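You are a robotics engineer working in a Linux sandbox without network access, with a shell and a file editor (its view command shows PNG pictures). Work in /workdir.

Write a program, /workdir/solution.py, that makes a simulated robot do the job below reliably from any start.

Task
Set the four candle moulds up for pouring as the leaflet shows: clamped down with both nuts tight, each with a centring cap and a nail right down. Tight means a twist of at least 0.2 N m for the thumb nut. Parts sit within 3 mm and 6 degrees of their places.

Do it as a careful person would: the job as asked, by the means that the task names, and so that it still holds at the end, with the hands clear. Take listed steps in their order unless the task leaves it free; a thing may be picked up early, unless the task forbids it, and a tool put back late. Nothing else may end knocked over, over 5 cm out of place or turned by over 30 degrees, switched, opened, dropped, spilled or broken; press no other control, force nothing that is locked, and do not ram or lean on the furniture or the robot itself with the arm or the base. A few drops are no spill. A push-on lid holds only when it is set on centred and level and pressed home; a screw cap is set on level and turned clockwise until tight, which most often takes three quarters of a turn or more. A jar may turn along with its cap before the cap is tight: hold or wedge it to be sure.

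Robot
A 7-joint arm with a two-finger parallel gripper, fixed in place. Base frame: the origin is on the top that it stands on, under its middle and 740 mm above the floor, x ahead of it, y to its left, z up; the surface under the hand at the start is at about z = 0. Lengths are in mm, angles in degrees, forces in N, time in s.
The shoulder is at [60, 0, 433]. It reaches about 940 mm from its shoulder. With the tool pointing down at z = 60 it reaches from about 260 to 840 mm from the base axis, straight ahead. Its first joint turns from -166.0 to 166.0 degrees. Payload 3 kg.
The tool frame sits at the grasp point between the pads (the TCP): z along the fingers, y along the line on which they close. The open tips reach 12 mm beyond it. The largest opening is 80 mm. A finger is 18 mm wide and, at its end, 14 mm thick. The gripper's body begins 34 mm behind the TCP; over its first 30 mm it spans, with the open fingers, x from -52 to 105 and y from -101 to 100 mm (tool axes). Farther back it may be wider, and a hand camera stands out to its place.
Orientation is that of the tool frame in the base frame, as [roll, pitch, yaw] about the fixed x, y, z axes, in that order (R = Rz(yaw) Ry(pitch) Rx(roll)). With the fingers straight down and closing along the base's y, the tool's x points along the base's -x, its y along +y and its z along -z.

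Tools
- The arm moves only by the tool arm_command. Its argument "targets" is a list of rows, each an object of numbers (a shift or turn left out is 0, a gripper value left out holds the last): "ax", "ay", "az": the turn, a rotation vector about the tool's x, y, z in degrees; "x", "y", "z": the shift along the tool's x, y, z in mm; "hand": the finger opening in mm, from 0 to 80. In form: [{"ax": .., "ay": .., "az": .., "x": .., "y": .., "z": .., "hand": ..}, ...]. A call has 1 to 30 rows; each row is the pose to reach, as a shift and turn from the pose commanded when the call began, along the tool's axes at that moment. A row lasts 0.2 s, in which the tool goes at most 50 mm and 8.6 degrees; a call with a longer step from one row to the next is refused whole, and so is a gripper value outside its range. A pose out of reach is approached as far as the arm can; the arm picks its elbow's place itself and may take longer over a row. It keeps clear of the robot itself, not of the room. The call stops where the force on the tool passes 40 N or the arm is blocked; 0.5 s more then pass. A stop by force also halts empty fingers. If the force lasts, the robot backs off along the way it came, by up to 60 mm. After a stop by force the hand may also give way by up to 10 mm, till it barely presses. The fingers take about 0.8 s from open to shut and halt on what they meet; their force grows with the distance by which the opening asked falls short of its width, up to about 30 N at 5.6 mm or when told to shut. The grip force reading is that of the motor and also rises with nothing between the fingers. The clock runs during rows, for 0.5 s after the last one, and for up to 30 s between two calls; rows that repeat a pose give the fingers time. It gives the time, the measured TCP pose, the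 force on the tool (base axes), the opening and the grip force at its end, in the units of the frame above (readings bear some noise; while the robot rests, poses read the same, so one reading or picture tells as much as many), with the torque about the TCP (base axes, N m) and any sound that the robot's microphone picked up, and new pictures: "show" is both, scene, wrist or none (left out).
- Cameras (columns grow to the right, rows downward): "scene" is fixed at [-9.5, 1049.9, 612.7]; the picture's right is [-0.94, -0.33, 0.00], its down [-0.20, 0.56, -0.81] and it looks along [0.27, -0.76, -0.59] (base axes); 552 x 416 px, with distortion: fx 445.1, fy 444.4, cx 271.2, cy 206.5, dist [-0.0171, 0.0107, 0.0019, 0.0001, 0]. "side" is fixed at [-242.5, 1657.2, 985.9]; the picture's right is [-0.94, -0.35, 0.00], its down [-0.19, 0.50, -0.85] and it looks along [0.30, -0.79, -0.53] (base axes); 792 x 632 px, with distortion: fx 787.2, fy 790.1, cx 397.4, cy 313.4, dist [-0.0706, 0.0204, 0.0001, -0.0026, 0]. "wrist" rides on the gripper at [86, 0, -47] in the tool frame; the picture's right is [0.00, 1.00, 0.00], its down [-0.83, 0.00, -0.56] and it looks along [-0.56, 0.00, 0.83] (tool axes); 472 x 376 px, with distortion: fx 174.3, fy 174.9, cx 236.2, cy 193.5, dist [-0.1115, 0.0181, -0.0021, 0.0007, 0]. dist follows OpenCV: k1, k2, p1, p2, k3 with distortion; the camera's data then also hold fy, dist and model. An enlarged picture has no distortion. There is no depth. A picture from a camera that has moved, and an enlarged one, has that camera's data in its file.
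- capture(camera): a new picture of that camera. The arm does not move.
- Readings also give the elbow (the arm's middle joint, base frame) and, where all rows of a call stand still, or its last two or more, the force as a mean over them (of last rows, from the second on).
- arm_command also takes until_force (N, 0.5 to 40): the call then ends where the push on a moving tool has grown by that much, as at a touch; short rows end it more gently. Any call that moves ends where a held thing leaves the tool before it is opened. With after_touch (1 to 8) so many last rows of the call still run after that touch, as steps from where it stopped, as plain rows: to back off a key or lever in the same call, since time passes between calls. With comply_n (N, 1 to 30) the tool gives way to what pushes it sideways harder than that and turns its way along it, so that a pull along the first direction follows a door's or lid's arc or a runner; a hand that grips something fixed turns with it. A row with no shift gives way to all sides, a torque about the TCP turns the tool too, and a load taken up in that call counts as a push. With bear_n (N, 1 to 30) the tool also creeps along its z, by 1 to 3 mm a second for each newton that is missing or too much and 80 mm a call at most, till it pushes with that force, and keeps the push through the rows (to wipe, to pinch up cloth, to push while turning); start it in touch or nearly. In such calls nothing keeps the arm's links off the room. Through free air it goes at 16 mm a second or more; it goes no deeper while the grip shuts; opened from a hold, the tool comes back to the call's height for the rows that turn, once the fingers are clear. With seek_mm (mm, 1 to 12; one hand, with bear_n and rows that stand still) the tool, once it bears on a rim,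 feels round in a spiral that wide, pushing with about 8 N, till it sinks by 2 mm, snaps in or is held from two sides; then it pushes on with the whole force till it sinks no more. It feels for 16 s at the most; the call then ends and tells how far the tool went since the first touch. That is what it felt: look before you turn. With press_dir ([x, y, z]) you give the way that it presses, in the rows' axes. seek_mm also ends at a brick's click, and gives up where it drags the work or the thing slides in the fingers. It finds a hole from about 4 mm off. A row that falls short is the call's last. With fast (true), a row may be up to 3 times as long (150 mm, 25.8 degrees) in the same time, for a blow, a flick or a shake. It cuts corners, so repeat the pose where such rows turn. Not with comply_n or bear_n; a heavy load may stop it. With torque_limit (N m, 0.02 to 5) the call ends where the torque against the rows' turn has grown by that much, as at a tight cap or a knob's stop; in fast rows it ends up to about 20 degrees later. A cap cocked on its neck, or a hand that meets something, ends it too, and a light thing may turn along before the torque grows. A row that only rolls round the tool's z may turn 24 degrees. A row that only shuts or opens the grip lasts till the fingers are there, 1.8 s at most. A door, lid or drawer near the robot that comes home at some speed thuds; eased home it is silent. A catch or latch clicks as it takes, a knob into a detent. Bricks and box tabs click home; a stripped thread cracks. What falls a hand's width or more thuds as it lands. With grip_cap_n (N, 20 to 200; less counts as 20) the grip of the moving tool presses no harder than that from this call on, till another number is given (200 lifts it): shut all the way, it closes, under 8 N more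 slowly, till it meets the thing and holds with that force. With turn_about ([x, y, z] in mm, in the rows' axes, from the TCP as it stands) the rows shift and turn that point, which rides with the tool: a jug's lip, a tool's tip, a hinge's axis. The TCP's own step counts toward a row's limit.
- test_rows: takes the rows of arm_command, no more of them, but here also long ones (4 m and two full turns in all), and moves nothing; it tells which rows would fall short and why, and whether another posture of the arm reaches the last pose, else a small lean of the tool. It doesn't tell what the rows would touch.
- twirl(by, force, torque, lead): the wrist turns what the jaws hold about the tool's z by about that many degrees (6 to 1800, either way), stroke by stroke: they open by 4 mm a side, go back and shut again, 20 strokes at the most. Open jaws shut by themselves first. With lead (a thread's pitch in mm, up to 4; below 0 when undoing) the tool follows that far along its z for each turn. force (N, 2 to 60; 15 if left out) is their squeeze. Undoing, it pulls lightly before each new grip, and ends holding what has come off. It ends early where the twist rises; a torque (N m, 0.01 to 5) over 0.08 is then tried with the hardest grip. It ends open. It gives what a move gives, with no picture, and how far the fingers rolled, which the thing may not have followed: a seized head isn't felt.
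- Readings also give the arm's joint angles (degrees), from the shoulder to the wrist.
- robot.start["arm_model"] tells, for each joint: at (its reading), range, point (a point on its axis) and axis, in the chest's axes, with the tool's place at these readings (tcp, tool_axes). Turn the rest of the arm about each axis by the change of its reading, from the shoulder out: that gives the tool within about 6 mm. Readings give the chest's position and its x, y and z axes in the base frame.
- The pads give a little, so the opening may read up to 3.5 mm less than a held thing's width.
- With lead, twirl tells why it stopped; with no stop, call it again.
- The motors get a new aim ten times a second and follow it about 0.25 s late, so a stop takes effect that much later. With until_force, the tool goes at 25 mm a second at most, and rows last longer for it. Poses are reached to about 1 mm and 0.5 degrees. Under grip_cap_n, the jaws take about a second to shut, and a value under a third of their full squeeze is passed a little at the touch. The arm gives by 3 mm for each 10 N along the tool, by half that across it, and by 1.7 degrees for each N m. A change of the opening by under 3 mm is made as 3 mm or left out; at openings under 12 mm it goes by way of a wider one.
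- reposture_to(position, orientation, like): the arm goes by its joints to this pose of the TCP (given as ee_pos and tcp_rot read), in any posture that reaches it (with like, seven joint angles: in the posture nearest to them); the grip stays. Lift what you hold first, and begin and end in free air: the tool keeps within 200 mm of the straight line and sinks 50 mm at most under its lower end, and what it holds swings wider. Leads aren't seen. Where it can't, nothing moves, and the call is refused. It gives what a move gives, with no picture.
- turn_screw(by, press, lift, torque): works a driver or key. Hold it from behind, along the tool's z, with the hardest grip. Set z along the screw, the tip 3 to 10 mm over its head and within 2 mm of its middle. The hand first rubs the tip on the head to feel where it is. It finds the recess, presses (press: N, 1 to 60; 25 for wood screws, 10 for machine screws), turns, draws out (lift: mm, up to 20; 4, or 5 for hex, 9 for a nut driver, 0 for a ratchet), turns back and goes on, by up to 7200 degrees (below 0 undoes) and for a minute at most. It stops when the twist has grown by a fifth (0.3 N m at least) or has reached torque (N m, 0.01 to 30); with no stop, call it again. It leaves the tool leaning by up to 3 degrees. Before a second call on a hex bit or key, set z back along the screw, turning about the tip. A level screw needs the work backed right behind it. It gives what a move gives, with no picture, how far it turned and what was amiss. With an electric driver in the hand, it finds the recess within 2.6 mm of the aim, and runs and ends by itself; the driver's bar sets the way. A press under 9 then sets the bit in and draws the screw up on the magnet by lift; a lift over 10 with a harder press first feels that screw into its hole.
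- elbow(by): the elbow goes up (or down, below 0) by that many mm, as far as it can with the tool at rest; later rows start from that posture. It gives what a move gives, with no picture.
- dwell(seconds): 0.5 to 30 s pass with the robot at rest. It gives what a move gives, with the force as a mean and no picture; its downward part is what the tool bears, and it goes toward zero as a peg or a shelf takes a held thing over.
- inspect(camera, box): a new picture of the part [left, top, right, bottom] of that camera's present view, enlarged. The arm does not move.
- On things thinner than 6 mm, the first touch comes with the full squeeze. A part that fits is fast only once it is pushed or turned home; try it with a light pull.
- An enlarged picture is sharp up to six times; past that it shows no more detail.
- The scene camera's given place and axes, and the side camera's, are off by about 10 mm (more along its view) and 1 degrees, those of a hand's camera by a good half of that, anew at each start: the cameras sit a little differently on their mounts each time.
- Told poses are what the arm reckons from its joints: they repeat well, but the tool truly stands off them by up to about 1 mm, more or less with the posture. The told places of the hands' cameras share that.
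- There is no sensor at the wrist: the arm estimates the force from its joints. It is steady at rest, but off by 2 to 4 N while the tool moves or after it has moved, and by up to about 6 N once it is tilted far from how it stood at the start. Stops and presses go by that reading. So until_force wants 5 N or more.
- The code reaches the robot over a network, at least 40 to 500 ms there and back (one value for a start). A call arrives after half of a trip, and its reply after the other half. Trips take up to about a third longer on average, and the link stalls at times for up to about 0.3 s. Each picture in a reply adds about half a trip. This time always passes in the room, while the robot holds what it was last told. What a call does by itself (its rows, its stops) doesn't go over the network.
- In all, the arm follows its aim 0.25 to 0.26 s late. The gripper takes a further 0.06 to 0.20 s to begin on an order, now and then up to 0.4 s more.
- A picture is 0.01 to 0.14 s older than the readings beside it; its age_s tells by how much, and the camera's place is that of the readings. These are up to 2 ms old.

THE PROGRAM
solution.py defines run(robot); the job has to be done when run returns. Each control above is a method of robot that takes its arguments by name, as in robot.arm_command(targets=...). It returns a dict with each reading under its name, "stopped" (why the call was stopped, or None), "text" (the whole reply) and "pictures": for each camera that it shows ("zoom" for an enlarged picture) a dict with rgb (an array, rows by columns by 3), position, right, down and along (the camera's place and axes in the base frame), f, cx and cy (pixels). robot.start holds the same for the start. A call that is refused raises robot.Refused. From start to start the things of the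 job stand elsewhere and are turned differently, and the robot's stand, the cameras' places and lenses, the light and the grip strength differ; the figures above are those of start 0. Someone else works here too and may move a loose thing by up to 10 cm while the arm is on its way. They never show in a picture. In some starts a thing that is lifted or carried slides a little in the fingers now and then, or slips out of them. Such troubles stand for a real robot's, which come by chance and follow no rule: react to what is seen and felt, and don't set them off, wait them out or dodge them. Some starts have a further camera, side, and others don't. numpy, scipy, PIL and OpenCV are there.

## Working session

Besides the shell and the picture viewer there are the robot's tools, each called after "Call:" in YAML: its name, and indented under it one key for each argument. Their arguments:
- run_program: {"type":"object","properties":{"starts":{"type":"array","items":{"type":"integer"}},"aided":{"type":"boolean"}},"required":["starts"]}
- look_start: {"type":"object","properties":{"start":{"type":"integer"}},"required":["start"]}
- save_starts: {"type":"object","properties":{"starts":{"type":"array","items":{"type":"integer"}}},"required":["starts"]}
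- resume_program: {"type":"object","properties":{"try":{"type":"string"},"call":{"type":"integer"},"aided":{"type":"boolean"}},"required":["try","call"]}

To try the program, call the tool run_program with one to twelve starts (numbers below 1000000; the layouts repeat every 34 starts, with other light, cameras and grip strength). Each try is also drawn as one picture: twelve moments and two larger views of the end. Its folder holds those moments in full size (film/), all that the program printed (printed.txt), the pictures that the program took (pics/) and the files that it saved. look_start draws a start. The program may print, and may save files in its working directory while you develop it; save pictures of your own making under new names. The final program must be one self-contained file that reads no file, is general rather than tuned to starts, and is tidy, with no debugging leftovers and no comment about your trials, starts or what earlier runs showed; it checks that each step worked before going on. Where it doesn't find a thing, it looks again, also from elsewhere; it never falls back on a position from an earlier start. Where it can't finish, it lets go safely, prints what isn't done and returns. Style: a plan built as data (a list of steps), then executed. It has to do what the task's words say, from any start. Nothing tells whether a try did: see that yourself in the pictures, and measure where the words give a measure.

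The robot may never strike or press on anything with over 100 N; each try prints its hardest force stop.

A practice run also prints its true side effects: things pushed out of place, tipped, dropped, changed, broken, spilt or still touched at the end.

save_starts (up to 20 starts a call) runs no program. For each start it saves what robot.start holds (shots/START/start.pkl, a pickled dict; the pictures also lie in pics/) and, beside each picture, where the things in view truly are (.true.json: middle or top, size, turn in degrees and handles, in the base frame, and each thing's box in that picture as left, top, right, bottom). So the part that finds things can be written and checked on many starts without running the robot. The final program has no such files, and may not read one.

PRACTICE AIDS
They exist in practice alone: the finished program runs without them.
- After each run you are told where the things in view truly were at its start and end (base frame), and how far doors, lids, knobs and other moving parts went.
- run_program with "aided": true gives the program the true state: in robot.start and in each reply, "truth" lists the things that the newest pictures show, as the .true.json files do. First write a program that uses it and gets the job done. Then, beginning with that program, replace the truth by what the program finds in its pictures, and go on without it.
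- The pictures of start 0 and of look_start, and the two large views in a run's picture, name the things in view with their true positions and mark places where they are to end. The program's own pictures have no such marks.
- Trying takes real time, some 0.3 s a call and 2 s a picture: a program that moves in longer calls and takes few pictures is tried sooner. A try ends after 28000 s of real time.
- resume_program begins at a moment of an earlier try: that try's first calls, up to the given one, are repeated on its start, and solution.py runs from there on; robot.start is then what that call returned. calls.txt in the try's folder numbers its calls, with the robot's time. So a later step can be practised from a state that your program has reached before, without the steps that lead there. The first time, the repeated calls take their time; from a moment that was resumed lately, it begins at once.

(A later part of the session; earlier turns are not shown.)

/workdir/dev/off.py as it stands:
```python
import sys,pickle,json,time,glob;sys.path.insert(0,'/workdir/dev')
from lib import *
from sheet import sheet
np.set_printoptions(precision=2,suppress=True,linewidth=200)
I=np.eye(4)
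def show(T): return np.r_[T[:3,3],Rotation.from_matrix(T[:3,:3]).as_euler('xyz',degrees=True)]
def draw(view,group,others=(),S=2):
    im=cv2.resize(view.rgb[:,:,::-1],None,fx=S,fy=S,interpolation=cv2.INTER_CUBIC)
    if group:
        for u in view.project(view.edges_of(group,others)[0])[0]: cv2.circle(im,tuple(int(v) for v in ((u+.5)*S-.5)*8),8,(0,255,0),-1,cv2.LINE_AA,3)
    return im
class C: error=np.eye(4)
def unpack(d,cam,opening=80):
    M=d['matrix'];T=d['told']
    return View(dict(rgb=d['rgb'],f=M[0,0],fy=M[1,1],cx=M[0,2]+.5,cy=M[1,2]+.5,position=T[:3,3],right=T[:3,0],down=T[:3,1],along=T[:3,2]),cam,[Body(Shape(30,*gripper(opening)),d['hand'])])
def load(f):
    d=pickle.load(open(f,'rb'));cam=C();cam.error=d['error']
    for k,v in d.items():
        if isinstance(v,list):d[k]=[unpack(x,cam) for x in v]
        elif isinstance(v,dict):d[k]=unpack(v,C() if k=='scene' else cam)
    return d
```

```bash
cd /workdir && cat src/s7_bench.py
```

```text
# --------------------------------------------------------------------------------------- the bench

# Shares of a thing's edges that have to be seen where it is thought to be.
POSSIBLE, LIKELY, SURE, CERTAIN = 0.42, 0.5, 0.6, 0.68
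ORIGIN = np.eye(4)


class Bench:
    """What is known of the things round the robot, and the looking that keeps it true."""

    def __init__(self, arm):
        self.arm = arm
        self.fixtures, self.boards, self.fences = [Body(STAND, ORIGIN)], [], []
        self.plate, self.fitted, self.loose = None, {}, []

    @property
    def assembly(self):
        return [self.plate, *self.fitted.values()] if self.plate else []

    def bodies(self, *without):
        return [body for body in self.fixtures + self.boards + self.assembly + self.loose
                if body not in without]

    def space(self, *without):
        return Space(self.bodies(*without) + self.fences)

    def stock(self, kind):
        return [part for part in self.loose if part.kind is kind]

    def missing(self, kind):
        parts = [*self.loose, *self.fitted.values(), self.arm.load]
        return kind.number - sum(part.kind is kind for part in parts if part)

    def travel(self, joints):
        if joints is None:
            raise Setback("the arm can't get there")
        self.arm.rise()
        for stage in self.space().route(self.arm.joints, joints, self.arm.opening, self.arm.load):
            self.arm.swing(stage)

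    def stand_over(self, point, distance, side):
        """Brings the camera over a point; side 0 has it look from the robot's side."""
        self.arm.rise()
        if not self.arm.load:
            self.arm.set_opening(80)
        sight_line = self.arm.mount[:3, 3] + distance * pitched(-20)[:3, 2]
        side += heading(SHOULDER - point)
        options = [(abs(yaw) / 40 + abs(lean) / 20,
                    [at(*point, side + yaw) @ FINGERS_DOWN @ pitched(lean) @ at(*-sight_line)], None)
                   for yaw in spread(165, 15) for lean in (0, 15, -15, 30, -30)]
        self.travel(self.space().cheapest(options, self.arm.opening, self.arm.joints)[1])

    def spot_plate(self):
        """Finds the cooling plate roughly, with whichever camera shows it."""
        spots = square(SHOULDER, 850, 7)
        spots = spots[abs(norm((spots - SHOULDER)[:, :2], axis=1) - 500) < 350]
        rests = [at(yaw=yaw) for yaw in range(0, 180, 6)]
        for name in sorted(self.arm.cameras):
            found = sightings([self.arm.glance(name)], [Body(PLATE, ORIGIN)], rests, spots, 7,
                              most=3, rise=15)
            if found and found[0][0] > 0.58:
                self.plate = Body(PLATE, flattened(found[0][1]))
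                return
        self.arm.lift(50)
        raise Setback("no camera shows the cooling plate")

    def riders(self, base):
        """The plate or a board, with all that is on it."""
        parts = [part for part in self.loose if base.distance([part.middle * [1, 1, 0] + UP]) < 0]
        return (self.assembly if base is self.plate else [base]) + parts

    def shift(self, base, T):
        change = flattened(T) @ inv(base.T)
        for body in self.riders(base):
            body.T = change @ body.T

    def track(self, base, views, half, rise=0):
        """Searches these views for the plate or a board, within half of where it was."""
        found = sightings(views, [body.moved(inv(base.T)) for body in self.riders(base)],
                          [at(yaw=yaw_of(base.T) + yaw) for yaw in spread(60, 3)],
                          square(base.middle, half, 5), 5, self.fixtures, most=4, rise=rise)
        if found and found[0][0] > POSSIBLE:
            self.shift(base, found[0][1])

    def circle(self):
        """Takes the camera round, high over the plate, and stops at three sides."""
        for side in (-110, 0, 110):
            self.stand_over(apply(self.plate.T, (side / 2, 0, 0)), 400, side)
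            yield

    def review(self):
        """Finds the plate and the boards again, as someone may have moved them."""
        bases = [self.plate, *self.boards]
        views = [[self.arm.look(around([base], 100)) for base in bases] for _ in self.circle()]
        for base, its_views in zip(bases, zip(*views)):
            self.track(base, its_views, 130)

    def find_boards(self, views):
        self.boards = []
        for shape, period in ((RACK, 360), (BOARD, 180)):
            rests = [at(yaw=yaw) for yaw in range(0, period, 4)]
            spots = square(self.plate.middle, 360, 6)
            spots = spots[self.fixtures[0].distance(spots + 80 * UP) > 60]
            found = [Body(shape, flattened(T)) for share, T in
                     sightings(views, [Body(shape, ORIGIN)], rests, spots, 6, self.bodies())
                     if share > POSSIBLE]
            found = [board for board in found if not any(map(board.overlaps, self.bodies()))]
            if not found:
                raise Setback("a board of parts wasn't found")
            self.boards.append(found[0])

    def fence_off(self, views):
        """Keeps the arm off the leaflet, the walls and whatever lies beyond the boards."""
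        rack = self.boards[0].T
        corners = apply(inv(rack), np.vstack([board.skin for board in self.boards]))
        (left, front, _), (right, back, _) = corners.min(0), corners.max(0)
        lean = motion([0, 0, 0, 62, 0, 0])
        slope = Shape(8, block((left, right), (0, 300), (-1, 0)))
        beyond = [block((left - 300, right + 230), (back + 210, back + 220), (0, 900)),
                  block((right + 220, right + 230), (front - 500, back + 220), (0, 900)),
                  block((right + 100, right + 220), (front - 60, back), (0, 100)),
                  block((left - 300, left - 110), (front, back), (0, 50))]
        self.fences = [Body(slope, rack @ at(y=back + 25) @ lean), Body(Shape(10, *beyond), rack)]
        rests = [at(yaw=yaw_of(rack) + yaw) @ LEAFLET.resting(lean) for yaw in spread(21, 3)]
        spots = apply(rack, grid(np.arange(left, right, 8), back + np.arange(30, 160, 8), [0]))
        self.fences += [Body(LEAFLET, T) for share, T in
                        sightings(views, [Body(LEAFLET, ORIGIN)], rests, spots, 8, most=4)[:1]
                        if share > CERTAIN]

    def survey(self):
        """Finds the plate, the boards and the parts, and learns how the wrist camera sits."""
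        arm, wide, close, tiles = self.arm, [], [], []
        self.plate, self.boards, self.fences, self.loose = None, [], [], []
        arm.lift(max(330 - arm.T[2, 3], 1))
        self.spot_plate()
        for _ in self.circle():
            wide.append(arm.enlarge([0, 0, *arm.camera.size]))
            close.append(arm.look(around([self.plate], 50)))
        self.track(self.plate, close, 80, rise=10)
        calibrate(arm.camera, close, self.plate, self.fixtures)
        if support(close, [self.plate], self.fixtures) < LIKELY:
            arm.camera.error = ORIGIN
            raise Setback("the cooling plate isn't where it seemed to be")
        self.find_boards(wide)
        self.fence_off(wide)
        for side in (120, 0, -120):
            self.stand_over(self.plate.T[:3, 3], 215, side)
            close.append(arm.look(around([self.plate], 10)))
        for board, sides in zip(self.boards, ((-70, 70), (70, -70))):
            for side in sides:
                self.stand_over(board.T[:3, 3], 330, side)
                close.append(arm.look(around([self.plate], 10)))
                tiles += arm.look_closely(around([board], 35))
        calibrate(arm.camera, close, self.plate, self.fixtures)
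        if support(close, [self.plate], self.fixtures) < CERTAIN:
            raise Setback("the pictures of the cooling plate don't agree")
        for board in self.boards:
            board.T = refine(tiles, [board], board.T, [3, 3, 0, 0, 0, 1], 5) @ board.T
        spots = np.vstack([footings(self.bodies(), board.middle, 190, 3) for board in self.boards])
        for kind in KINDS:
            self.take_stock(kind, tiles, spots)

    def rating(self, part, views):
        """How well these views bear a part out. A nail mustn't be a stretch of some longer edge."""
        if any(map(part.overlaps, self.bodies(part))):
            return 0
        share = support(views, [part], self.bodies(part))
        if part.kind is NAILS:
            slides = [part.T @ at(z=by) @ inv(part.T) for by in (-50, 50)]
            share = min(share, 0.45 + share - ratings(views, [part], np.array(slides), 0.2).max())
        return share

    def candidates(self, kind, views, spots, step, tilts, guesses=()):
        """The parts that these views seem to show, each with its rating, likeliest first."""
        model, others = Body(kind.shape, ORIGIN), self.bodies()
        poses = [T for _, T in sightings(views, [model], kind.rests(tilts, step), spots, step, others,
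                                         12 + 4 * self.missing(kind), rise=21 * any(tilts))]
        parts = []
        for T in [*guesses, *poses[:8]]:
            change, _ = locate(views, [model.moved(T)], at(*model.moved(T).middle), [3, 3, 3, 0, 0, 0],
                               [2, 2, 2, 3, 3, 3 * kind.keyed], others, tries=1)
            parts.append(Part(kind, change @ T))
        shares = [self.rating(part, views) for part in parts]
        middles = np.array([part.middle for part in parts])
        return [(shares[k], parts[k]) for k in peaks(shares, middles, 0.7 * kind.shape.radius, 6)]

    def take_stock(self, kind, views, spots, guesses=()):
        """Searches these views for the missing parts of a kind: standing ones, then fallen ones."""
        standing = [0]
        if kind is NAILS:
            standing = []
            guesses = [*guesses, *(self.boards[0].T @ at(*sleeve, BOARD_TOP) for sleeve in SLEEVES)]
        for tilts, least in ((standing, SURE), ([0, *kind.tilts], POSSIBLE)):
            found = self.candidates(kind, views, spots, 3, tilts, guesses)
            for share, part in found[:self.missing(kind) + 2]:
                if share > least and not any(map(part.overlaps, self.loose)):
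                    self.loose += [part] if tilts is standing else self.examine(part)
                if not self.missing(kind):
                    return

    def examine(self, part):
        """Looks at a supposed part from near by; gives it, as it lies, in a list if it is there."""
        views, kind = [], part.kind
        for side in (-100, 0, 100):
            self.stand_over(part.middle, 170 + kind.shape.radius, side)
            views.append(self.arm.look(around([part], 20)))
        step = max(1.5, kind.shape.radius / 25)
        spots = square(part.middle, 12, step, [part.skin[:, 2].min()])
        found = self.candidates(kind, views, spots, step, [0, *kind.tilts], [part.T])
        return [part for share, part in found[:1] if share > 0.58]

    def search(self, kind, seat):
        """Looks for missing parts: under the hand, over the whole kit, and then all round it."""
        places = [T[:3, 3] for T in (self.arm.T, self.plate.T, *(board.T for board in self.boards))]
        places = [places[k] * [1, 1, 0] for k in peaks(-norm(places - places[0], axis=1),
                                                       np.array(places)[:, :2], 50, 4)]
        for distance, sides in ((330, (-70, 70)), (430, (0, 150))):
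            for centre in places:
                views = []
                for side in sides:
                    self.stand_over(centre, distance, side)
                    views += self.arm.look_closely(square(centre, distance / 2, 50))
                area = self.bodies(*self.fixtures), centre, 0.6 * distance, 3
                spots = np.vstack([footings(*area), perches(*area, 0.7 * kind.shape.radius)])
                self.take_stock(kind, views, spots, [seat])
                if not self.missing(kind):
                    return

    def sight(self, part):
        """Corrects a loose part's pose from where the hand is; forgets it if it is gone."""
        last, tip = part.T, 5 if tilt_of(part.T) > 5 else 0.7
        turn = np.degrees(2 / part.shape.radius) * (part.kind.keyed or tip > 1)
        change, share = locate([self.arm.look(around([part], 12))], [part], at(*part.middle),
                               [6, 6, 0, 0, 0, turn], [3, 3, 0.3, tip, tip, turn], self.bodies(part))
        if share < LIKELY:
            self.review()
            if norm(motion_of(inv(last) @ part.T)) < 4:
                self.loose.remove(part)
            raise Setback(f"the {part.kind.name} isn't where it was")
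        part.T = change @ part.T
        return change

    def sight_assembly(self, view, place):
        """Corrects the plate's pose from a view of a place on it; gives the change at that place."""
        change, share = locate([view], self.assembly, place, [4, 4, 0, 0, 0, 1],
                               [2, 2, 1, 0, 0, 0.4], self.bodies(*self.assembly))
        if share < LIKELY:
            self.review()
            raise Setback("the cooling plate isn't where it was")
        self.shift(self.plate, change @ self.plate.T)
        return change
```

```bash
cd /workdir && cat src/s8_job.py
```

```text
# ----------------------------------------------------------------------------------------- the job

HOVER = 45  # How high over a part the hand stands to look at it closely.
NUDGES = [(0, 0), (0, 0), (0.7, 0), (-0.7, 0), (0, 0.7), (0, -0.7)]  # Tried when a part catches.
CLAMP_TOP, PITCH, TWIST = 68, 1.25, 0.4


class Seat(NamedTuple):
    """Where a part belongs, in the cooling plate's frame."""

    name: str
    kind: Kind
    T: np.ndarray


def descent(T, load=None):
    """Poses on the way straight down to T."""
    height = aloft(T, load)[2, 3] - T[2, 3]
    return [raised(T, by) for by in (max(height, HOVER), 20, 0)]


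def landings(goals, load):
    """The options for lowering a load onto one of the (cost, pose) goals."""
    tools = [(cost, goal @ inv(load.T), goal) for cost, goal in goals]
    return [(cost + lean_cost(T), descent(T, load), goal) for cost, T, goal in tools
            if lean_of(T) < 85]


class Fitter:
    """The steps of the job. Each may be run again after a setback."""

    def __init__(self, robot):
        self.arm = Arm(robot)
        self.bench, self.failed_grasps = Bench(self.arm), []

    def survey(self):
        self.bench.survey()

    def seat_goals(self, seat):
        yaws = (0, 180) if seat.kind.keyed else range(0, 360, 15)
        return [(drop / 10, self.bench.plate.T @ seat.T @ at(z=drop, yaw=yaw))
                for drop in seat.kind.drops for yaw in yaws]

    def free_goals(self, kind, tilt, without=None):
        """Poses in which a part can be laid down at this tilt, clear of the others."""
        bodies, room = self.bench.bodies(without), kind.shape.radius
        spots = footings(bodies, self.bench.plate.middle, 360, 30)
        spots = spots[spots[:, 2] < 15]
        rim = Prism(0, 1, room + 10).skin(8) * [1, 1, 0]
        kit = Delaunay(around(self.bench.boards, 0)[:, :2])
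        spots = np.reshape([spot for spot in spots if kit.find_simplex((spot + rim)[:, :2]).min() >= 0
                            and clearance(bodies, spot + rim - UP).max() < 0
                            and clearance(bodies, spot + 1.5 * rim + 12 * UP).min() > 0
                            and clearance(bodies, spot + rim + 2 * UP).min() > 0], (-1, 3))
        ease = -abs(norm((spots - SHOULDER)[:, :2], axis=1) - 400)
        return [(0, at(*spots[k], yaw) @ kind.shape.resting(pitched(tilt)))
                for k in peaks(ease, spots, 90, 4) for yaw in range(0, 360, 30)]

    def goal_sets(self, seat, part):
        """The seat, and then the places where a part may be put down to be taken anew."""
        yield self.seat_goals(seat)
        if seat.kind is not NAILS:
            yield self.free_goals(seat.kind, 0, part)
        if tilt_of(part.T) > 100:
            yield self.free_goals(seat.kind, 90, part) + self.free_goals(seat.kind, -90, part)

    def best_grasp(self, part, goals, coming=()):
        """The best grasp that can bring a part to one of the goals, and the posture to begin it in."""
        bodies = [*self.bench.bodies(part), *coming]
        space, bound, best = Space(bodies + self.bench.fences), np.inf, None
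        for grasp in grasps(part, bodies):
            repeats = sum(norm(motion_of(inv(T) @ grasp.T)) < 25 for T in self.failed_grasps)
            option = grasp.cost + 2 * repeats, descent(grasp.T), None
            cost, first, _ = space.cheapest([option], grasp.opening, self.arm.joints, bound)
            if first is not None:
                options = landings(goals, part.moved(at(y=grasp.aside) @ inv(grasp.T)))
                cost, last, _ = space.cheapest([(cost + c, *rest) for c, *rest in options],
                                               grasp.width + SPARE, first, bound)
                if last is not None:
                    bound, best = cost - 0.05, (grasp._replace(cost=cost), first)
        return best

    def pick(self, seat):
        """Takes up a part for this seat."""
        bench, kind = self.bench, seat.kind
        in_the_way = bench.riders(bench.plate)
        for part in sorted(bench.stock(kind), key=lambda part: (
                part not in in_the_way, tilt_of(part.T) > 5, -norm(part.middle - SHOULDER))):
            for goals in self.goal_sets(seat, part):
                if plan := self.best_grasp(part, goals):
                    return self.take(part, *plan)
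        raise Setback(f"no {kind.name} was found that the hand can take")

    def take(self, part, grasp, joints):
        arm, bench, kind = self.arm, self.bench, part.kind
        bench.travel(joints)
        arm.set_opening(grasp.opening)
        T = bench.sight(part) @ grasp.T
        self.failed_grasps.append(T)
        self.lower(T)
        arm.set_opening(0)
        part.T = T @ at(y=grasp.aside) @ inv(T) @ part.T
        if abs(arm.opening - grasp.width) > min(3, grasp.width / 2):
            arm.set_opening(grasp.opening)
            raise Setback(f"the fingers didn't close on the {kind.name}")
        self.failed_grasps.pop()
        bench.loose.remove(part)
        arm.load, arm.load_width = Part(kind, inv(T) @ part.T), grasp.width
        arm.rise()

    def make_room(self, seats):
        """Moves aside the caps that the hand couldn't get at once these seats are filled."""
        coming = [Part(seat.kind, self.bench.plate.T @ seat.T) for seat in seats]
        if self.arm.load:
            self.put_down()
        for cap in self.bench.stock(CAPS):
            if min(body.distance(cap.skin).min() for body in coming) < 100:
                goals = self.free_goals(CAPS, 0, cap)
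                if not self.best_grasp(cap, goals, coming) and (plan := self.best_grasp(cap, goals)):
                    self.take(cap, *plan)
                    self.put_down()

    def carry(self, goals):
        """Brings the held part over the easiest of these goals and gives that one, if there is any."""
        arm = self.arm
        options = landings(goals, arm.load)
        _, joints, goal = self.bench.space().cheapest(options, arm.load_width + SPARE, arm.joints)
        if goal is not None:
            self.bench.travel(joints)
        return goal

    def sight_load(self, view):
        """Measures how the part sits in the fingers."""
        arm, part = self.arm, self.arm.load.moved(self.arm.T)
        view.screens = view.screens[:1]
        axis, closing = part.T[:3, 2], arm.T[:3, 1]
        across = unit(np.cross(closing, axis))
        pads = pose(np.c_[across, np.cross(axis, across), axis], apply(arm.T, PAD_MIDDLE * UP))
        turn = 1.5 * arm.load.kind.keyed
        for spans in ([3, 0, 3, 0, 2, 0], [9, 0, 12, 0, 50, 2 * turn]):
            change, share = locate([view], [part], pads, spans, [2, 1, 2, 1, 2, turn])
            if share > SURE:
                break
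        if share > POSSIBLE:
            arm.load.T = inv(arm.T) @ change @ part.T
        view.screens = arm.screens()
        if norm(motion_of(inv(part.T) @ arm.T @ arm.load.T)) > 10:
            raise Setback(f"the {arm.load.kind.name} has shifted in the fingers")

    def let_go(self, place):
        """Opens the fingers, and looks how the part has come to rest at this place."""
        arm, bench = self.arm, self.bench
        part, arm.load = Part(arm.load.kind, place), None
        arm.set_opening(arm.load_width + SPARE - 3)
        arm.lift(HOVER)
        change, share = locate([arm.look(around([part], 12))], [part], at(*part.middle),
                               [3, 3, 6, 0, 0, 0], [2, 2, 3, 2, 2, 3], bench.bodies())
        if share < LIKELY:
            raise Setback(f"the {part.kind.name} isn't seen where it was let go")
        part.T = change @ part.T
        bench.loose.append(part)

    def put_down(self):
        """Sets the held part on a free spot, upright if it can be."""
        arm, kind = self.arm, self.arm.load.kind
        for tilt in (89, -89) if kind is NAILS else (0, 90, -90):
            goal = self.carry(self.free_goals(kind, tilt))
            if goal is not None:
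                self.sight_load(arm.look(around([arm.load.moved(arm.T)], 12)))
                self.lower(raised(goal @ inv(arm.load.T), 15))
                arm.feel(raised(arm.aim, -20), 6, step=2.5)
                self.let_go(goal)
                return
        raise Setback(f"there is no place to put the {kind.name} down")

    def lower(self, T):
        """Goes down to T through what should be free air."""
        if self.arm.feel(T, 9):
            self.bench.review()
            raise Setback("the hand met something on its way down")

    def insert(self, seat, goal):
        """Lines the held part up over its seat and lowers it by touch."""
        arm, kind = self.arm, seat.kind
        depth = seat.T[2, 3] + kind.entry - goal[2, 3]
        for _ in range(3):
            mouth = square(goal[:2, 3], 25, 25, [goal[2, 3] + depth - 10])
            view = arm.look(np.vstack([around([arm.load.moved(arm.T)], 12), mouth]))
            self.sight_load(view)
            goal = self.bench.sight_assembly(view, goal) @ goal
            tool = goal @ inv(arm.load.T)
            if norm(motion_of(inv(arm.T) @ raised(tool, depth + 18))) < 4:
                break
            self.lower(raised(tool, depth + 18))
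        for nudge in NUDGES:
            self.lower(at(*nudge, depth + 5) @ tool)
            bottom = at(*nudge, 0 if kind is NAILS else -3) @ tool
            arm.feel(bottom, 7, step=2.5)
            for _ in range(3):
                if 1.5 < arm.T[2, 3] - tool[2, 3] < depth - 2:
                    arm.feel(bottom, 15, step=2.5)
            short = arm.T[2, 3] - tool[2, 3]
            if short < 2.5:
                return goal
            arm.lift(depth + 5 - short)
        raise Setback(f"the {kind.name} stopped {short:.0f} mm above its seat")

    def is_seated(self, part, seat):
        miss = inv(self.bench.plate.T @ seat.T) @ part.T
        x, y, z = apply(miss, part.shape.middle) - part.shape.middle
        turn = abs(wrapped(yaw_of(miss), 180)) * part.kind.keyed
        leeway = {NAILS.name: 16, NUTS.name: 4}.get(part.kind.name, 2)  # Later steps lower these.
        return np.hypot(x, y) < 2.5 and abs(z) < leeway and max(tilt_of(miss), turn) < 5

    def fit(self, seat):
        """Puts a part on its seat, after setting it down for a better grip if need be."""
        arm, bench, kind = self.arm, self.bench, seat.kind
        for _ in range(5):
            if not arm.load:
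                if bench.missing(kind):
                    bench.search(kind, bench.plate.T @ seat.T)
                for part in bench.stock(kind):
                    if self.is_seated(part, seat):
                        bench.loose.remove(part)
                        bench.fitted[seat.name] = Part(kind, bench.plate.T @ seat.T)
                        return
                self.pick(seat)
            goal = self.carry(self.seat_goals(seat))
            if goal is None:
                self.put_down()
            else:
                self.let_go(flattened(self.insert(seat, goal), seat.T[2, 3]))
        raise Setback(f"the {kind.name} won't sit in its place")

    def hover_over(self, seat, height, opening, rolls=((),)):
        """Brings the upright hand over a fitted part; gives the pose with its pads at that height."""
        arm, bench, part = self.arm, self.bench, self.bench.fitted[seat.name]
        poses = [part.T @ grip_pose(height, yaw) for yaw in range(0, 360, 15)]
        options = [(rank, [*descent(T), *(T @ at(yaw=roll) for roll in way)], T)
                   for T in poses for rank, way in enumerate(rolls)]
        _, joints, T = bench.space(part).cheapest(options, opening, arm.joints)
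        bench.travel(joints)
        arm.set_opening(opening)
        T = bench.sight_assembly(arm.look(around([part], 35)), part.T) @ T
        self.lower(raised(T, 25))
        return T

    def over_nut(self, seat):
        """Brings the hand over a nut; gives the pose to grip it and its gap to the clamp plate."""
        T = self.hover_over(seat, 14, 38, rolls=((-70, 70), (-40, 40), (-20, 20), ()))
        nut = self.bench.fitted[seat.name]
        change, share = locate([self.arm.look(around([nut], 8))], [nut], nut.T, [1.5, 1.5, 9, 0, 0, 0],
                               [0.5, 0.5, 5, 0, 0, 0], self.bench.bodies(nut))
        if share < LIKELY:
            raise Setback("the nut isn't seen on its stud")
        nut.T = raised(nut.T, change[2, 3])
        return change @ T, nut.T[2, 3] - CLAMP_TOP

    def turn_nut(self, grip, by, force):
        """Turns a nut clockwise; tells whether the twist rose to TWIST."""
        self.lower(grip)
        reply = self.arm.call("twirl", by=float(by), force=force, torque=TWIST, lead=PITCH)
        return "torque asked" in (reply["stopped"] or "")

    def run_down(self, seat):
        """Turns a nut till it nearly touches; pulled tight alone it would tip the clamp plate."""
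        for _ in range(8):
            grip, gap = self.over_nut(seat)
            if gap < 1.2:
                return
            self.turn_nut(grip, min(360 * (gap - 0.6) / PITCH, 700), 15)
        raise Setback(f"the nut is still {gap:.1f} mm over the clamp plate")

    def tighten(self, seat):
        """Turns a nut till the twist is felt, or till the hardest grip has slipped round it."""
        felt = any(self.turn_nut(self.over_nut(seat)[0], 400, 30) for _ in range(2))
        if self.over_nut(seat)[1] > 1:
            raise Setback("the nut is stuck" if felt else "the nut doesn't come down")

    def press(self, seat):
        """Pushes a nail home with the shut fingertips, and feels that its head is low enough."""
        T = self.hover_over(seat, 109, 0)
        self.arm.feel(raised(T, -8), 12, step=2.5)
        proud = self.arm.T[2, 3] - T[2, 3]
        self.arm.lift(HOVER)
        if abs(proud) > 2:
            raise Setback(f"the nail's head is {proud:.0f} mm off its height")

    def check(self, seats):
        """Looks at these seats from two sides, and fills again any that has lost its part."""
        bench, views = self.bench, []
        for seat in seats:
            if seat.name not in bench.fitted:
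                self.fit(seat)
        for side in (-70, 70):
            bench.stand_over(bench.plate.middle, 260, side)
            views.append(self.arm.look(around(bench.assembly, 10)))
        bench.sight_assembly(views[-1], bench.plate.T)
        for seat in seats:
            part = bench.fitted[seat.name]
            if ratings(views, [part], ORIGIN[None], 1, bench.bodies(part))[0] < LIKELY:
                del bench.fitted[seat.name]
                raise Setback(f"{seat.name} isn't seen in its place")

    def give_up(self):
        """Puts down whatever is held and takes the hand away."""
        if self.arm.load:
            with suppress(Setback):
                self.put_down()
        if self.arm.load:
            self.arm.feel(raised(self.arm.T, -self.arm.T[2, 3]), 6)
            self.let_go(self.arm.T @ self.arm.load.T)
        self.arm.rise()


def seats(kind, places, z):
    return [Seat(f"{kind.name} {k + 1}", kind, at(*place, z)) for k, place in enumerate(places)]


def build_plan():
    """The job as a list of (what it is called, step, arguments)."""
    moulds, caps, nails = (seats(kind, RECESSES, z) for kind, z in
                           ((MOULDS, 10), (CAPS, 71.2), (NAILS, 14)))
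    clamp, nuts = Seat(CLAMPS.name, CLAMPS, at(z=62)), seats(NUTS, STUDS, 75.4)
    return [("find the parts", Fitter.survey, ()),
            *((f"fit {seat.name}", Fitter.fit, (seat,)) for seat in moulds),
            ("check the moulds", Fitter.check, (moulds,)),
            ("make room round the plate", Fitter.make_room, ([clamp, *nuts],)),
            *((f"fit {seat.name}", Fitter.fit, (seat,)) for seat in [clamp, *nuts]),
            *((f"run {seat.name} down", Fitter.run_down, (seat,)) for seat in nuts[::-1]),
            *((f"tighten {seat.name}", Fitter.tighten, (seat,)) for seat in nuts * 2),
            *((f"fit {seat.name}", Fitter.fit, (seat,)) for seat in caps + nails),
            *((f"press {seat.name} home", Fitter.press, (seat,)) for seat in nails),
            ("check the set-up", Fitter.check, (caps + nails,))]


def attempt(fitter, name, step, arguments, tries=8):
    """Runs a step till it works; tells whether it did."""
    for _ in range(tries):
        try:
            step(fitter, *arguments)
            return True
        except Setback as setback:
            print(f"{name}: {setback}")
    return False


def run(robot):
    fitter, plan = Fitter(robot), build_plan()
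    for done, entry in enumerate(plan):
        if not attempt(fitter, *entry):
            attempt(fitter, "let go", Fitter.give_up, (), tries=2)
            print("Not done: " + ", ".join(name for name, _, _ in plan[done:]))
            return
    print("The moulds are ready for pouring.")
```

```bash
cd /workdir && cat dev/dbg.py dev/mock.py dev/lg.sh dev/build.py dev/ed.py; ls runs; ls runs/016_start12 | head -30
```

```text
import time, pickle, sys, traceback
np.set_printoptions(precision=2,suppress=True,linewidth=200)
NC=[0]
_log=open('log.txt','w');_print=print
def log(*a): _print(*a,file=_log,flush=True)
def print(*a): log('!!',*a);_print(f'#{NC[0]}',*a)
def show(T): return np.r_[T[:3,3],Rotation.from_matrix(T[:3,:3]).as_euler('xyz',degrees=True)].round(1)
class Proxy:
    def __init__(s,r):s.r=r;s.start=r.start;s.Refused=r.Refused
    def __getattr__(s,control):
        def f(**a):
            NC[0]+=1
            try:r=getattr(s.r,control)(**a)
            except s.Refused as e:
                log(f'#{NC[0]} REFUSED',control,e,np.array(a.get('like',0)));raise
            if 'ee_pos' in r:
                extra=[l for l in r['text'].split('\n') if not l.startswith('stopped') and l.split(':')[0] not in ('time_s','ee_pos','tcp_rot','ft_force','torque','width','grasp_force','joint angles','elbow',"joints allow a turn about the tool's z of",'chest position','chest axes','mean force','stopped','stops so far')]
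                o={k:(np.round(v,2).tolist()) for k,v in a.items() if k not in('targets','position','orientation','like')}
                if 'targets' in a:o['to']=[round(v) for v in a['targets'][-1].values()]
                if 'like' in a:o['dq']=int(abs(np.array(r['joint angles'])-a['like']).max())
                log(f'#{NC[0]}',control[:5],o,'t',r['time_s'],r['ee_pos'],'F',r['ft_force'],'w',r['width'],r['grasp_force'],np.round(r['joint angles']).astype(int).tolist() if control!='arm_command' else '',r['torque'] if control=='twirl' or 'torque_limit' in a else '',(r['stopped'] or '').split(';')[0].replace('the force on the tool changed by as much as was asked','touch'),extra or '')
            return r
        return f
def draw(view,group,others=(),name=None,S=2):
    im=cv2.resize(view.rgb[:,:,::-1],None,fx=S,fy=S,interpolation=cv2.INTER_CUBIC)
    for u in view.project(view.edges_of(group,others)[0])[0]: cv2.circle(im,tuple(int(v) for v in ((u+.5)*S-.5)*8),10,(0,255,0),-1,cv2.LINE_AA,3)
    if name: cv2.imwrite(f'd{NC[0]:04d}_{name}.jpg',im,[1,70])
    return im
_locate=locate
def locate(views,group,frame,spans,play,others=(),*a,**k):
    ch,s=_locate(views,group,frame,spans,play,others,*a,**k);who=sys._getframe(1).f_code.co_name
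    if who not in('sightings','candidates'):
        log('  ',who,'#%d'%NC[0],'%.2f'%s,motion_of(inv(frame)@ch@frame).round(1),show(ch@group[0].T))
        if s<.62:draw(views[0],[b.moved(ch) for b in group],others,who)
    return ch,s
_sightings=sightings
def sightings(views,group,rests,*a,**k):
    t=time.process_time();f=_sightings(views,group,rests,*a,**k);n=[n for n,v in globals().items() if v is group[0].shape][0]
    if n in('PLATE','RACK','BOARD','LEAFLET'):log('   sightings',n,'%.0fs'%(time.process_time()-t),*['%.2f %s %d;'%(s,T[:2,3].round().astype(int),yaw_of(T)) for s,T in f[:3]])
    return f
_cand=Bench.candidates
def cand(self,kind,views,spots,step,tilts,*a):
    t=time.process_time();f=_cand(self,kind,views,spots,step,tilts,*a)
    log('   cand',kind.name,'#%d'%NC[0],len(views),len(tilts),'%.0fs'%(time.process_time()-t),*['%.2f %s %d;'%(s,p.middle.round().astype(int),tilt_of(p.T)) for s,p in f[:5]])
    if len(views)==3 and f:cv2.imwrite(f'd{NC[0]:04d}_exam.jpg',np.hstack([cv2.resize(draw(v,[f[0][1]],self.bodies()),(520,420)) for v in views]),[1,70])
    return f
Bench.candidates=cand
_ratings=ratings
def ratings(*a,**k):
    r=_ratings(*a,**k)
    if sys._getframe(1).f_code.co_name=='check':log('   check',a[1][0].kind.name,r)
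    return r
_calibrate=calibrate
def calibrate(c,v,p,o):
    _calibrate(c,v,p,o);log('   cal',motion_of(c.error),show(p.T),np.array([support([x],[p],o) for x in v]))
_best=Fitter.best_grasp
def best(self,part,goals,*a):
    t=time.process_time();r=_best(self,part,goals,*a)
    log('   grasp',part.kind.name,part.middle.round(),'tilt %d'%tilt_of(part.T),len(goals),'%.0fs'%(time.process_time()-t),r and ('lean %d'%lean_of(r[0].T),show(inv(part.T)@r[0].T).tolist(),r[0].width,float(r[0].aside),'%.1f'%r[0].cost));return r
Fitter.best_grasp=best
_attempt=attempt
SHAPES={id(v):n for n,v in list(globals().items()) if isinstance(v,Shape)}
STATES=[]
def snapshot(f,name):
    b=f.bench;p=lambda x:x and (SHAPES.get(id(x.shape)) or (x.shape.step,[vars(q) for q in x.shape.prisms]),x.T)
    STATES.append(dict(name=name,call=NC[0],error=f.arm.camera.error,joints=f.arm.joints,plate=p(b.plate),fitted={k:p(v) for k,v in b.fitted.items()},load=p(f.arm.load),width=f.arm.load_width,**{k:[p(x) for x in getattr(b,k)] for k in('boards','fences','loose')}))
    pickle.dump(STATES,open('states.pkl','wb'))
def attempt(f,name,*a,**k):
    log('==',name,'#%d'%NC[0]);snapshot(f,name);return _attempt(f,name,*a,**k)
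_run=run
def run(robot):
    try:_run(Proxy(robot))
    except Exception:print(traceback.format_exc()[-900:])
from off import *
import lib,traceback
KN={'single mould':MOULDS,'centring cap':CAPS,'long nail':NAILS,'clamp plate':CLAMPS,'thumb nut':NUTS}
class R:
    class Refused(Exception):pass
    def __init__(s,k):
        s.start=pickle.load(open(f'shots/{k}/start.pkl','rb'));s.q=np.array(s.start['joint angles'],float);s.w=80;s.swings=0;s.deg=0
    def rep(s,**k):
        T=frames_of(s.q)[0,7];return {'ee_pos':T[:3,3],'tcp_rot':show(T)[3:],'joint angles':s.q,'width':s.w,'stopped':None,**k}
    def reposture_to(s,like,**k): s.deg+=abs(s.q-like).max();s.q=np.array(like);s.swings+=1;return s.rep()
    def arm_command(s,targets,**k):
        r=targets[-1];T=frames_of(s.q)[0,7];s.q=follow(s.q,T,T@motion([r[a] for a in('x','y','z','ax','ay','az')]))[0]
        if 'hand' in r: s.w=r['hand'] or s.next
        return s.rep()
    def twirl(s,**k):return s.rep(stopped='torque asked')
def make(k):
    r=R(k);f=Fitter(r);b=f.bench;t=json.load(open(f'shots/{k}/pics/000_scene.true.json'))['things']
    N=[x for x in t if x['name']=='long nail'];c=np.mean([n['centre'] for n in N],0);rack=at(c[0],c[1],0,N[0]['yaw'])@at(y=46)
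    Cs=[x for x in t if x['name']=='centring cap'];y=np.median([x['yaw'] for x in Cs])
    mid=np.median([apply(at(*x['centre'][:2],0,y),o) for x,o in zip(Cs,[(82,100,0),(0,100,0),(-82,100,0),(-82,5,0)])],0)
    b.boards=[Body(RACK,rack),Body(BOARD,at(*mid,y))];b.fence_off([])
    for x in t:
        if x['name']=='cooling plate':b.plate=Body(PLATE,at(*x['centre'][:2],0,x['yaw']))
        elif x['tilt']>5:b.loose.append(Part(KN[x['name']],at(*x['centre'][:2],0,yaw_of(rack)-90+(k%5-2)*5)@NUT.resting(pitched(x['tilt']))))
        else:b.loose.append(Part(KN[x['name']],at(*x['centre'][:2],x['foot_top_z'][0],x['yaw'])))
    r.q=follow(r.q,f.arm.T,raised(f.arm.T,50))[0];f.arm.reading=r.rep()
    f.arm.look=lambda *a,**k:None;b.sight=lambda *a,**k:I;b.sight_assembly=lambda *a,**k:I;f.sight_load=lambda *a:None;f.check=lambda *a:0;lib.locate=lambda *a,**k:(I,1)
    on=f.over_nut
    def over(seat):n=b.fitted[seat.name];n.T=flattened(n.T,68);return on(seat)
    f.over_nut=over
    return r,f
if __name__=='__main__':
  for k in map(int,sys.argv[1:]):
    r,f=make(k);o=[];t0=time.time();bg=f.best_grasp
    def best(part,goals,*a):
        p=bg(part,goals,*a);r.next=p and p[0].width;o.append(part.kind.name[:2]+('%d'%round(lean_of(p[0].T)) if p else 'X')+('w' if p and p[0].width>50 else '')+('s%d'%abs(p[0].aside) if p and p[0].aside else '')+('?' if a else '')+('(%.0f)'%p[0].cost if p and p[0].cost>4 else ''));return p
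    f.best_grasp=best
    for name,step,a in build_plan()[1:-1]:
        if step is Fitter.check:continue
        try:step(f,*a)
        except Setback as e:
            if 'off its height' in str(e):continue
            o.append(f'FAIL {name}: {e}');break
        except Exception:o.append(traceback.format_exc()[-500:]);break
    print(k,' '.join(x for x in o if x[2:]!='0'),'|',r.swings,int(r.deg),'%.0fs'%(time.time()-t0),flush=True)
#!/bin/bash
# lg.sh run from to
awk -v a=$2 -v b=$3 '/^#[0-9]+/{n=substr($1,2)+0} n>=a&&n<=b' /workdir/runs/$1/log.txt | sed -e "s/'//g" -e 's/, /,/g' -e 's/until_force/uf/' -e 's/  */ /g' | cut -c1-${4:-190}
import glob,sys
def text(extra=(),files=None):
    return '\n\n'.join(open(f).read() for f in (files or sorted(glob.glob('/workdir/src/s*.py')))+list(extra))
if __name__=='__main__':
    open('/workdir/dev/lib.py','w').write(text())
    open('/workdir/solution.py','w').write(text(sys.argv[1:]))
def sub(f,a,b,n=1):
    f='/workdir/'+f;s=open(f).read();assert s.count(a)>=1,(f,a);open(f,'w').write(s.replace(a,b) if n==0 else s.replace(a,b,n))
def between(f,a,b,new):
    f='/workdir/'+f;s=open(f).read();i=s.index(a);j=s.index(b,i+1) if b else len(s);open(f,'w').write(s[:i]+new+s[j:])
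003_start0
004_start0
005_start0
006_start0
007_start0
008_start0
009_start0
010_start20
010_start21
010_start27
010_start6
011_start0
011_start1
012_start0
012_start1
013_start0
014_start0
014_start1
015_start0
015_start1
016_start11
016_start12
016_start17
016_start2
016_start3
016_start6
calls.txt
d0059_exam.jpg
d0062_sight.jpg
d0276_sight_assembly.jpg
d0298_sight_assembly.jpg
d0306_sight_assembly.jpg
d0465_exam.jpg
d0472_exam.jpg
d0479_exam.jpg
d0485_exam.jpg
d0491_exam.jpg
d0508_exam.jpg
d0514_exam.jpg
d0530_exam.jpg
d0536_exam.jpg
d0557_exam.jpg
d0564_exam.jpg
d0570_exam.jpg
d0586_exam.jpg
d0595_exam.jpg
d0613_exam.jpg
d0620_exam.jpg
d0628_exam.jpg
d0634_exam.jpg
d0651_exam.jpg
d0659_exam.jpg
d0679_exam.jpg
d0688_exam.jpg
d0696_exam.jpg
d0704_exam.jpg
```

```bash
cd /workdir && grep -n '!!\|^==' runs/016_start12/log.txt | cut -c1-150; dev/lg.sh 016_start12 400 470 200
```

```text
1:== find the parts #0
9:!! find the parts: the cooling plate isn't where it seemed to be
39:== fit mould 1 #59
51:!! fit mould 1: the mould isn't where it was
77:== fit mould 2 #110
101:== fit mould 3 #130
126:== fit mould 4 #151
150:== check the moulds #171
160:== make room round the plate #177
184:== fit clamp plate #198
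204:== fit nut 1 #214
226:== fit nut 2 #232
247:== run nut 2 down #249
277:== run nut 1 down #278
308:== tighten nut 1 #308
322:== tighten nut 2 #321
337:== tighten nut 1 #335
352:== tighten nut 2 #349
367:== fit cap 1 #363
387:== fit cap 2 #379
407:== fit cap 3 #395
429:== fit cap 4 #413
450:!! fit cap 4: the arm fell short: None
468:== fit nail 1 #447
773:== fit nail 2 #928
779:!! fit nail 2: the arm can't get there
784:!! fit nail 2: the arm can't get there
789:!! fit nail 2: the arm can't get there
977:!! fit nail 2: the arm has no clear way there
1128:== fit nail 3 #1483
1181:!! fit nail 3: the arm can't get there
1211:!! fit nail 3: the fingers didn't close on the nail
1219:!! fit nail 3: the fingers didn't close on the nail
1220:== fit nail 4 #1617
1222:!! fit nail 4: no nail was found that the hand can take
1224:!! fit nail 4: no nail was found that the hand can take
1226:!! fit nail 4: no nail was found that the hand can take
1228:!! fit nail 4: no nail was found that the hand can take
1230:!! fit nail 4: no nail was found that the hand can take
1232:!! fit nail 4: no nail was found that the hand can take
1234:!! fit nail 4: no nail was found that the hand can take
1236:!! fit nail 4: no nail was found that the hand can take
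1237:== let go #1617
1239:!! Not done: fit nail 4, press nail 1 home, press nail 2 home, press nail 3 home, press nail 4 home, check the set-up
#400 arm_c {to: [0,0,0,0,0,0,0]} t 1187.1 [197.1,-79.7,35.1] F [0.0,1.3,-1.0] w 14.1 31.3 
#401 arm_c {to: [-31,0,-115,0,0,0]} t 1188.9 [196.3,-79.7,154.9] F [1.0,-0.3,-1.2] w 14.1 31.2 
#402 REFUSED reposture_to it found no way there; nothing moved [-30.44 7.39 52.59 167.55 84.88 1.06 -63. ]
#403 repos {dq: 2} t 1193.0 [291.5,-51.1,150.3] F [-0.9,-0.2,-1.9] w 14.1 31.3 [-38,13,44,165,112,-10,-17] 
#404 repos {dq: 1} t 1195.5 [339.1,51.8,160.4] F [1.2,-0.8,-1.9] w 14.1 31.1 [-29,7,52,168,86,1,-63] 
#405 repos {dq: 0} t 1198.9 [275.1,289.6,154.7] F [0.0,1.5,-2.7] w 14.1 31.7 [43,11,9,155,24,25,-152] 
 sight_load #406 0.81 [-0.8 -0.1 0.4 0.2 -0.8 0. ] [274.8 289.7 128.7 0.7 -0.1 90.3]
 sight_assembly #406 0.76 [ 0.2 -0. -0.1 0. 0. 0.3] [237.6 252.2 -0.1 0. 0. 90.6]
#407 arm_c {uf: 9,to: [8,0,31,0,1,0]} t 1201.5 [273.9,289.5,122.0] F [1.9,0.1,-0.9] w 14.1 31.0 
 sight_load #408 0.82 [ 0.2 0.2 0.2 -0.1 0. 0.1] [273.7 289.4 96.2 0. 0.1 90.9]
 sight_assembly #408 0.71 [-0.1 0.1 -0.3 0. 0. 0. ] [237.5 252.1 -0.3 0. 0. 90.7]
#409 arm_c {uf: 9,to: [3,0,13,0,0,0]} t 1203.3 [273.8,290.2,108.6] F [-0.4,0.2,-1.5] w 14.1 31.1 
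#410 arm_c {uf: 7,to: [4,0,15,0,0,0]} t 1205.3 [274.6,289.5,97.0] F [1.4,0.8,0.0] w 14.1 31.4 stopped in row 6: touch 
#411 arm_c {to: [0,0,0,0,0,0,24]} t 1206.5 [274.6,289.5,96.9] F [1.4,0.2,-1.0] w 24.1 0.0 
#412 arm_c {to: [-11,0,-44,0,0,0]} t 1207.7 [274.4,290.0,141.9] F [0.7,1.1,-0.5] w 24.1 0.0 
 let_go #413 0.77 [ 0.1 0.1 -0.1 0.1 -0.3 -0.2] [274.3 289.6 71.1 -0.3 -0.1 90.5]
== fit cap 4 #413
 grasp cap [195. 2. 20.] tilt 0 2 6s (lean 25,[-0.0,-1.3,27.2,-180.0,25.0,-90.0],14.5,0.0,4.7)
#414 repos {dq: 1} t 1219.4 [359.3,196.1,263.0] F [0.8,-0.3,-2.1] w 24.1 0.0 [57,-16,-27,165,-23,27,-131] 
#415 repos {dq: 0} t 1223.1 [195.9,2.3,142.8] F [2.6,1.6,-2.3] w 24.1 0.2 [33,32,-39,156,-145,-29,-43] 
#416 arm_c {to: [0,0,0,0,0,0,28]} t 1224.1 [195.9,2.4,142.7] F [2.5,1.6,-2.3] w 27.1 0.1 
 sight #417 0.85 [-0.2 0. -0.1 0. -0.3 0.1] [194.8 2.2 8.7 -0.3 0. 91.6]
#418 arm_c {uf: 9,to: [45,0,97,0,0,0]} t 1229.4 [195.4,2.6,36.5] F [0.8,0.4,-3.1] w 27.1 0.1 
#419 arm_c {to: [0,0,0,0,0,0,0]} t 1230.7 [195.5,2.6,36.0] F [0.8,0.4,-2.9] w 14.1 31.1 
#420 arm_c {to: [-50,0,-108,0,0,0]} t 1232.5 [195.0,2.7,156.1] F [0.9,0.5,-1.2] w 14.1 31.5 
#421 repos {dq: 0} t 1243.2 [185.3,131.6,161.1] F [2.5,-1.1,-2.0] w 14.1 31.0 [44,16,-21,160,-142,-21,-14] 
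#422 REFUSED reposture_to it found no way there; nothing moved [ 60.78 -40.08 -21.7 165.76 -3.76 60.71 -133. ]
#423 REFUSED reposture_to it found no way there; nothing moved [ 52.49 -12.14 -21.3 162.98 -73.03 20.05 -73.35]
#424 REFUSED reposture_to it found no way there; nothing moved [ 48.34 1.83 -21.1 161.59 -107.67 -0.27 -43.52]
#425 arm_c {to: [106,-87,-58,6,28,0]} t 1247.2 [302.8,217.9,196.3] F [1.1,-0.5,-2.7] w 14.1 30.9 
#426 REFUSED reposture_to it found no way there; nothing moved [ 52.49 -12.14 -21.3 162.98 -73.03 20.05 -73.35]
#427 arm_c {to: [87,-14,-48,-8,12,4]} t 1250.1 [373.7,221.9,265.4] F [0.7,2.9,-1.5] w 14.1 31.5 
#428 REFUSED reposture_to it found no way there; nothing moved [ 60.78 -40.08 -21.7 165.76 -3.76 60.71 -133. ]
#429 REFUSED reposture_to it found no way there; nothing moved [ 92.39 -4.79 -56.05 153.93 -73.28 19.7 -59.7 ]
#430 arm_c {to: [11,-59,11,2,0,9]} t 1252.3 [395.8,278.5,261.0] F [1.4,1.5,0.7] w 14.1 30.4 
#431 REFUSED reposture_to it found no way there; nothing moved [ 60.78 -40.08 -21.7 165.76 -3.76 60.71 -133. ]
#432 arm_c {to: [-64,96,-140,-5,-40,-15]} t 1254.7 [340.8,248.9,294.8] F [1.2,0.6,-1.4] w 14.1 30.8 [out of reach,approached as far as the arm can: row 8 (row 8: joint 5,6 at its end (1 is at the shou
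!! fit cap 4: the arm fell short: None
#433 REFUSED reposture_to it found no way there; nothing moved [ 31.65 -1.76 19.01 144.4 -7.04 30.99 -117. ]
#434 REFUSED reposture_to it found no way there; nothing moved [ 73.88 6.42 -29.4 139.3 -85.27 -0.96 -40.1 ]
#435 repos {dq: 1} t 1262.7 [331.1,374.4,278.1] F [1.4,0.1,-2.0] w 14.1 30.4 [94,10,-52,136,-126,-17,0] 
#436 repos {dq: 2} t 1264.5 [374.9,429.1,304.3] F [1.9,-0.6,-1.1] w 14.1 31.0 [76,7,-32,139,-85,-2,-40] 
#437 repos {dq: 1} t 1267.4 [369.6,368.8,299.6] F [1.6,-0.3,-0.8] w 14.1 30.9 [30,-2,21,144,-7,31,-117] 
#438 repos {dq: 0} t 1270.4 [254.6,396.2,299.7] F [0.3,-0.4,-3.7] w 14.1 31.0 [-31,42,89,137,-24,58,-102] 
#439 repos {dq: 0} t 1271.8 [201.0,288.1,155.0] F [0.3,1.4,-0.9] w 14.1 31.6 [-29,40,67,158,-40,34,-102] 
 sight_load #440 0.77 [-1.1 -0.1 0.7 0. -0.6 -0.1] [200.6 288.1 128.5 0.6 0.2 90.8]
 sight_assembly #440 0.76 [ 0. -0. -0.3 0. 0. 0.3] [237.7 252.3 -0.3 0. 0. 90.9]
#441 arm_c {uf: 9,to: [13,0,30,0,1,0]} t 1274.5 [200.6,288.0,122.2] F [0.6,0.0,-1.6] w 14.1 31.2 
 sight_load #442 0.67 [ 0.6 0.1 -0.1 -0. 0.2 0.1] [199.8 288.1 95.6 0.1 -0.1 90.8]
 sight_assembly #442 0.65 [-0.1 0.4 -0.3 0. 0. 0.2] [237.5 252.3 -0.3 0. 0. 91.2]
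#443 arm_c {uf: 9,to: [6,0,12,0,0,0]} t 1276.3 [200.2,288.2,108.9] F [1.8,0.9,-2.6] w 14.1 30.8 
#444 arm_c {uf: 7,to: [6,0,14,0,0,0]} t 1278.3 [200.8,288.8,97.7] F [1.1,0.5,-2.1] w 14.1 31.4 stopped in row 6: touch 
#445 arm_c {to: [0,0,0,0,0,0,24]} t 1279.5 [200.8,288.9,97.6] F [0.5,0.3,-2.3] w 24.1 0.0 
#446 arm_c {to: [-19,0,-41,0,0,0]} t 1280.8 [200.6,288.4,142.6] F [1.2,0.6,-1.6] w 24.1 0.0 
 let_go #447 0.81 [ 0.6 0.1 0.1 0. -0.3 -0.2] [200.4 288.7 71.3 -0.3 -0. 91. ]
== fit nail 1 #447
#448 arm_c {to: [0,0,0,0,0,0,80]} t 1282.6 [200.7,288.6,141.8] F [1.1,1.0,-1.2] w 79.8 0.1 
#449 repos {dq: 1} t 1287.1 [302.4,322.4,265.7] F [0.9,1.5,-1.1] w 79.8 0.1 [-3,8,53,137,0,63,-35] 
#450 repos {dq: 0} t 1289.6 [241.6,283.6,260.2] F [1.6,0.7,-0.7] w 79.8 0.0 [29,-15,26,161,29,44,37] 
#455 repos {dq: 3} t 1293.3 [171.5,318.5,260.2] F [1.4,2.0,-1.0] w 79.8 0.1 [96,-14,-22,161,-27,43,-38] 
 cand nail #459 8 0 1s 0.00 [272 219 63] 0; 0.00 [283 586 56] 0; 0.00 [282 535 59] 2; 0.00 [278 497 63] 0; 0.00 [277 450 63] 3;
 cand nail #459 8 6 68s 0.64 [166 232 45] 80; 0.63 [342 127 18] 44; 0.59 [165 194 48] 61; 0.59 [165 307 45] 83; 0.45 [228 398 10] 76;
#460 repos {dq: 3} t 1327.8 [174.8,225.8,204.1] F [1.9,-0.3,-2.7] w 79.8 0.1 [121,14,-68,154,-147,-25,-122] 
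#462 repos {dq: 1} t 1332.6 [187.2,278.4,196.0] F [-0.6,0.3,-2.2] w 79.8 0.0 [79,-3,-14,163,-1,35,1] 
#464 repos {dq: 2} t 1337.6 [155.5,234.3,204.4] F [-0.3,0.0,-1.1] w 79.8 0.0 [130,16,-73,154,-142,-26,37] 
 cand nail #465 3 6 4s 0.35 [165 219 56] 85; 0.34 [166 237 23] 87;
#466 repos {dq: 2} t 1348.0 [344.6,117.3,176.4] F [0.6,0.6,-0.4] w 79.8 0.0 [124,33,-81,165,75,34,48] 
#468 repos {dq: 2} t 1351.1 [388.7,148.1,168.8] F [1.3,0.2,-0.5] w 79.8 0.1 [58,11,-32,153,11,33,-8] 
#470 repos {dq: 2} t 1357.2 [336.2,136.3,181.9] F [0.7,0.0,-1.1] w 79.8 0.1 [129,29,-84,166,71,31,-146] 
```

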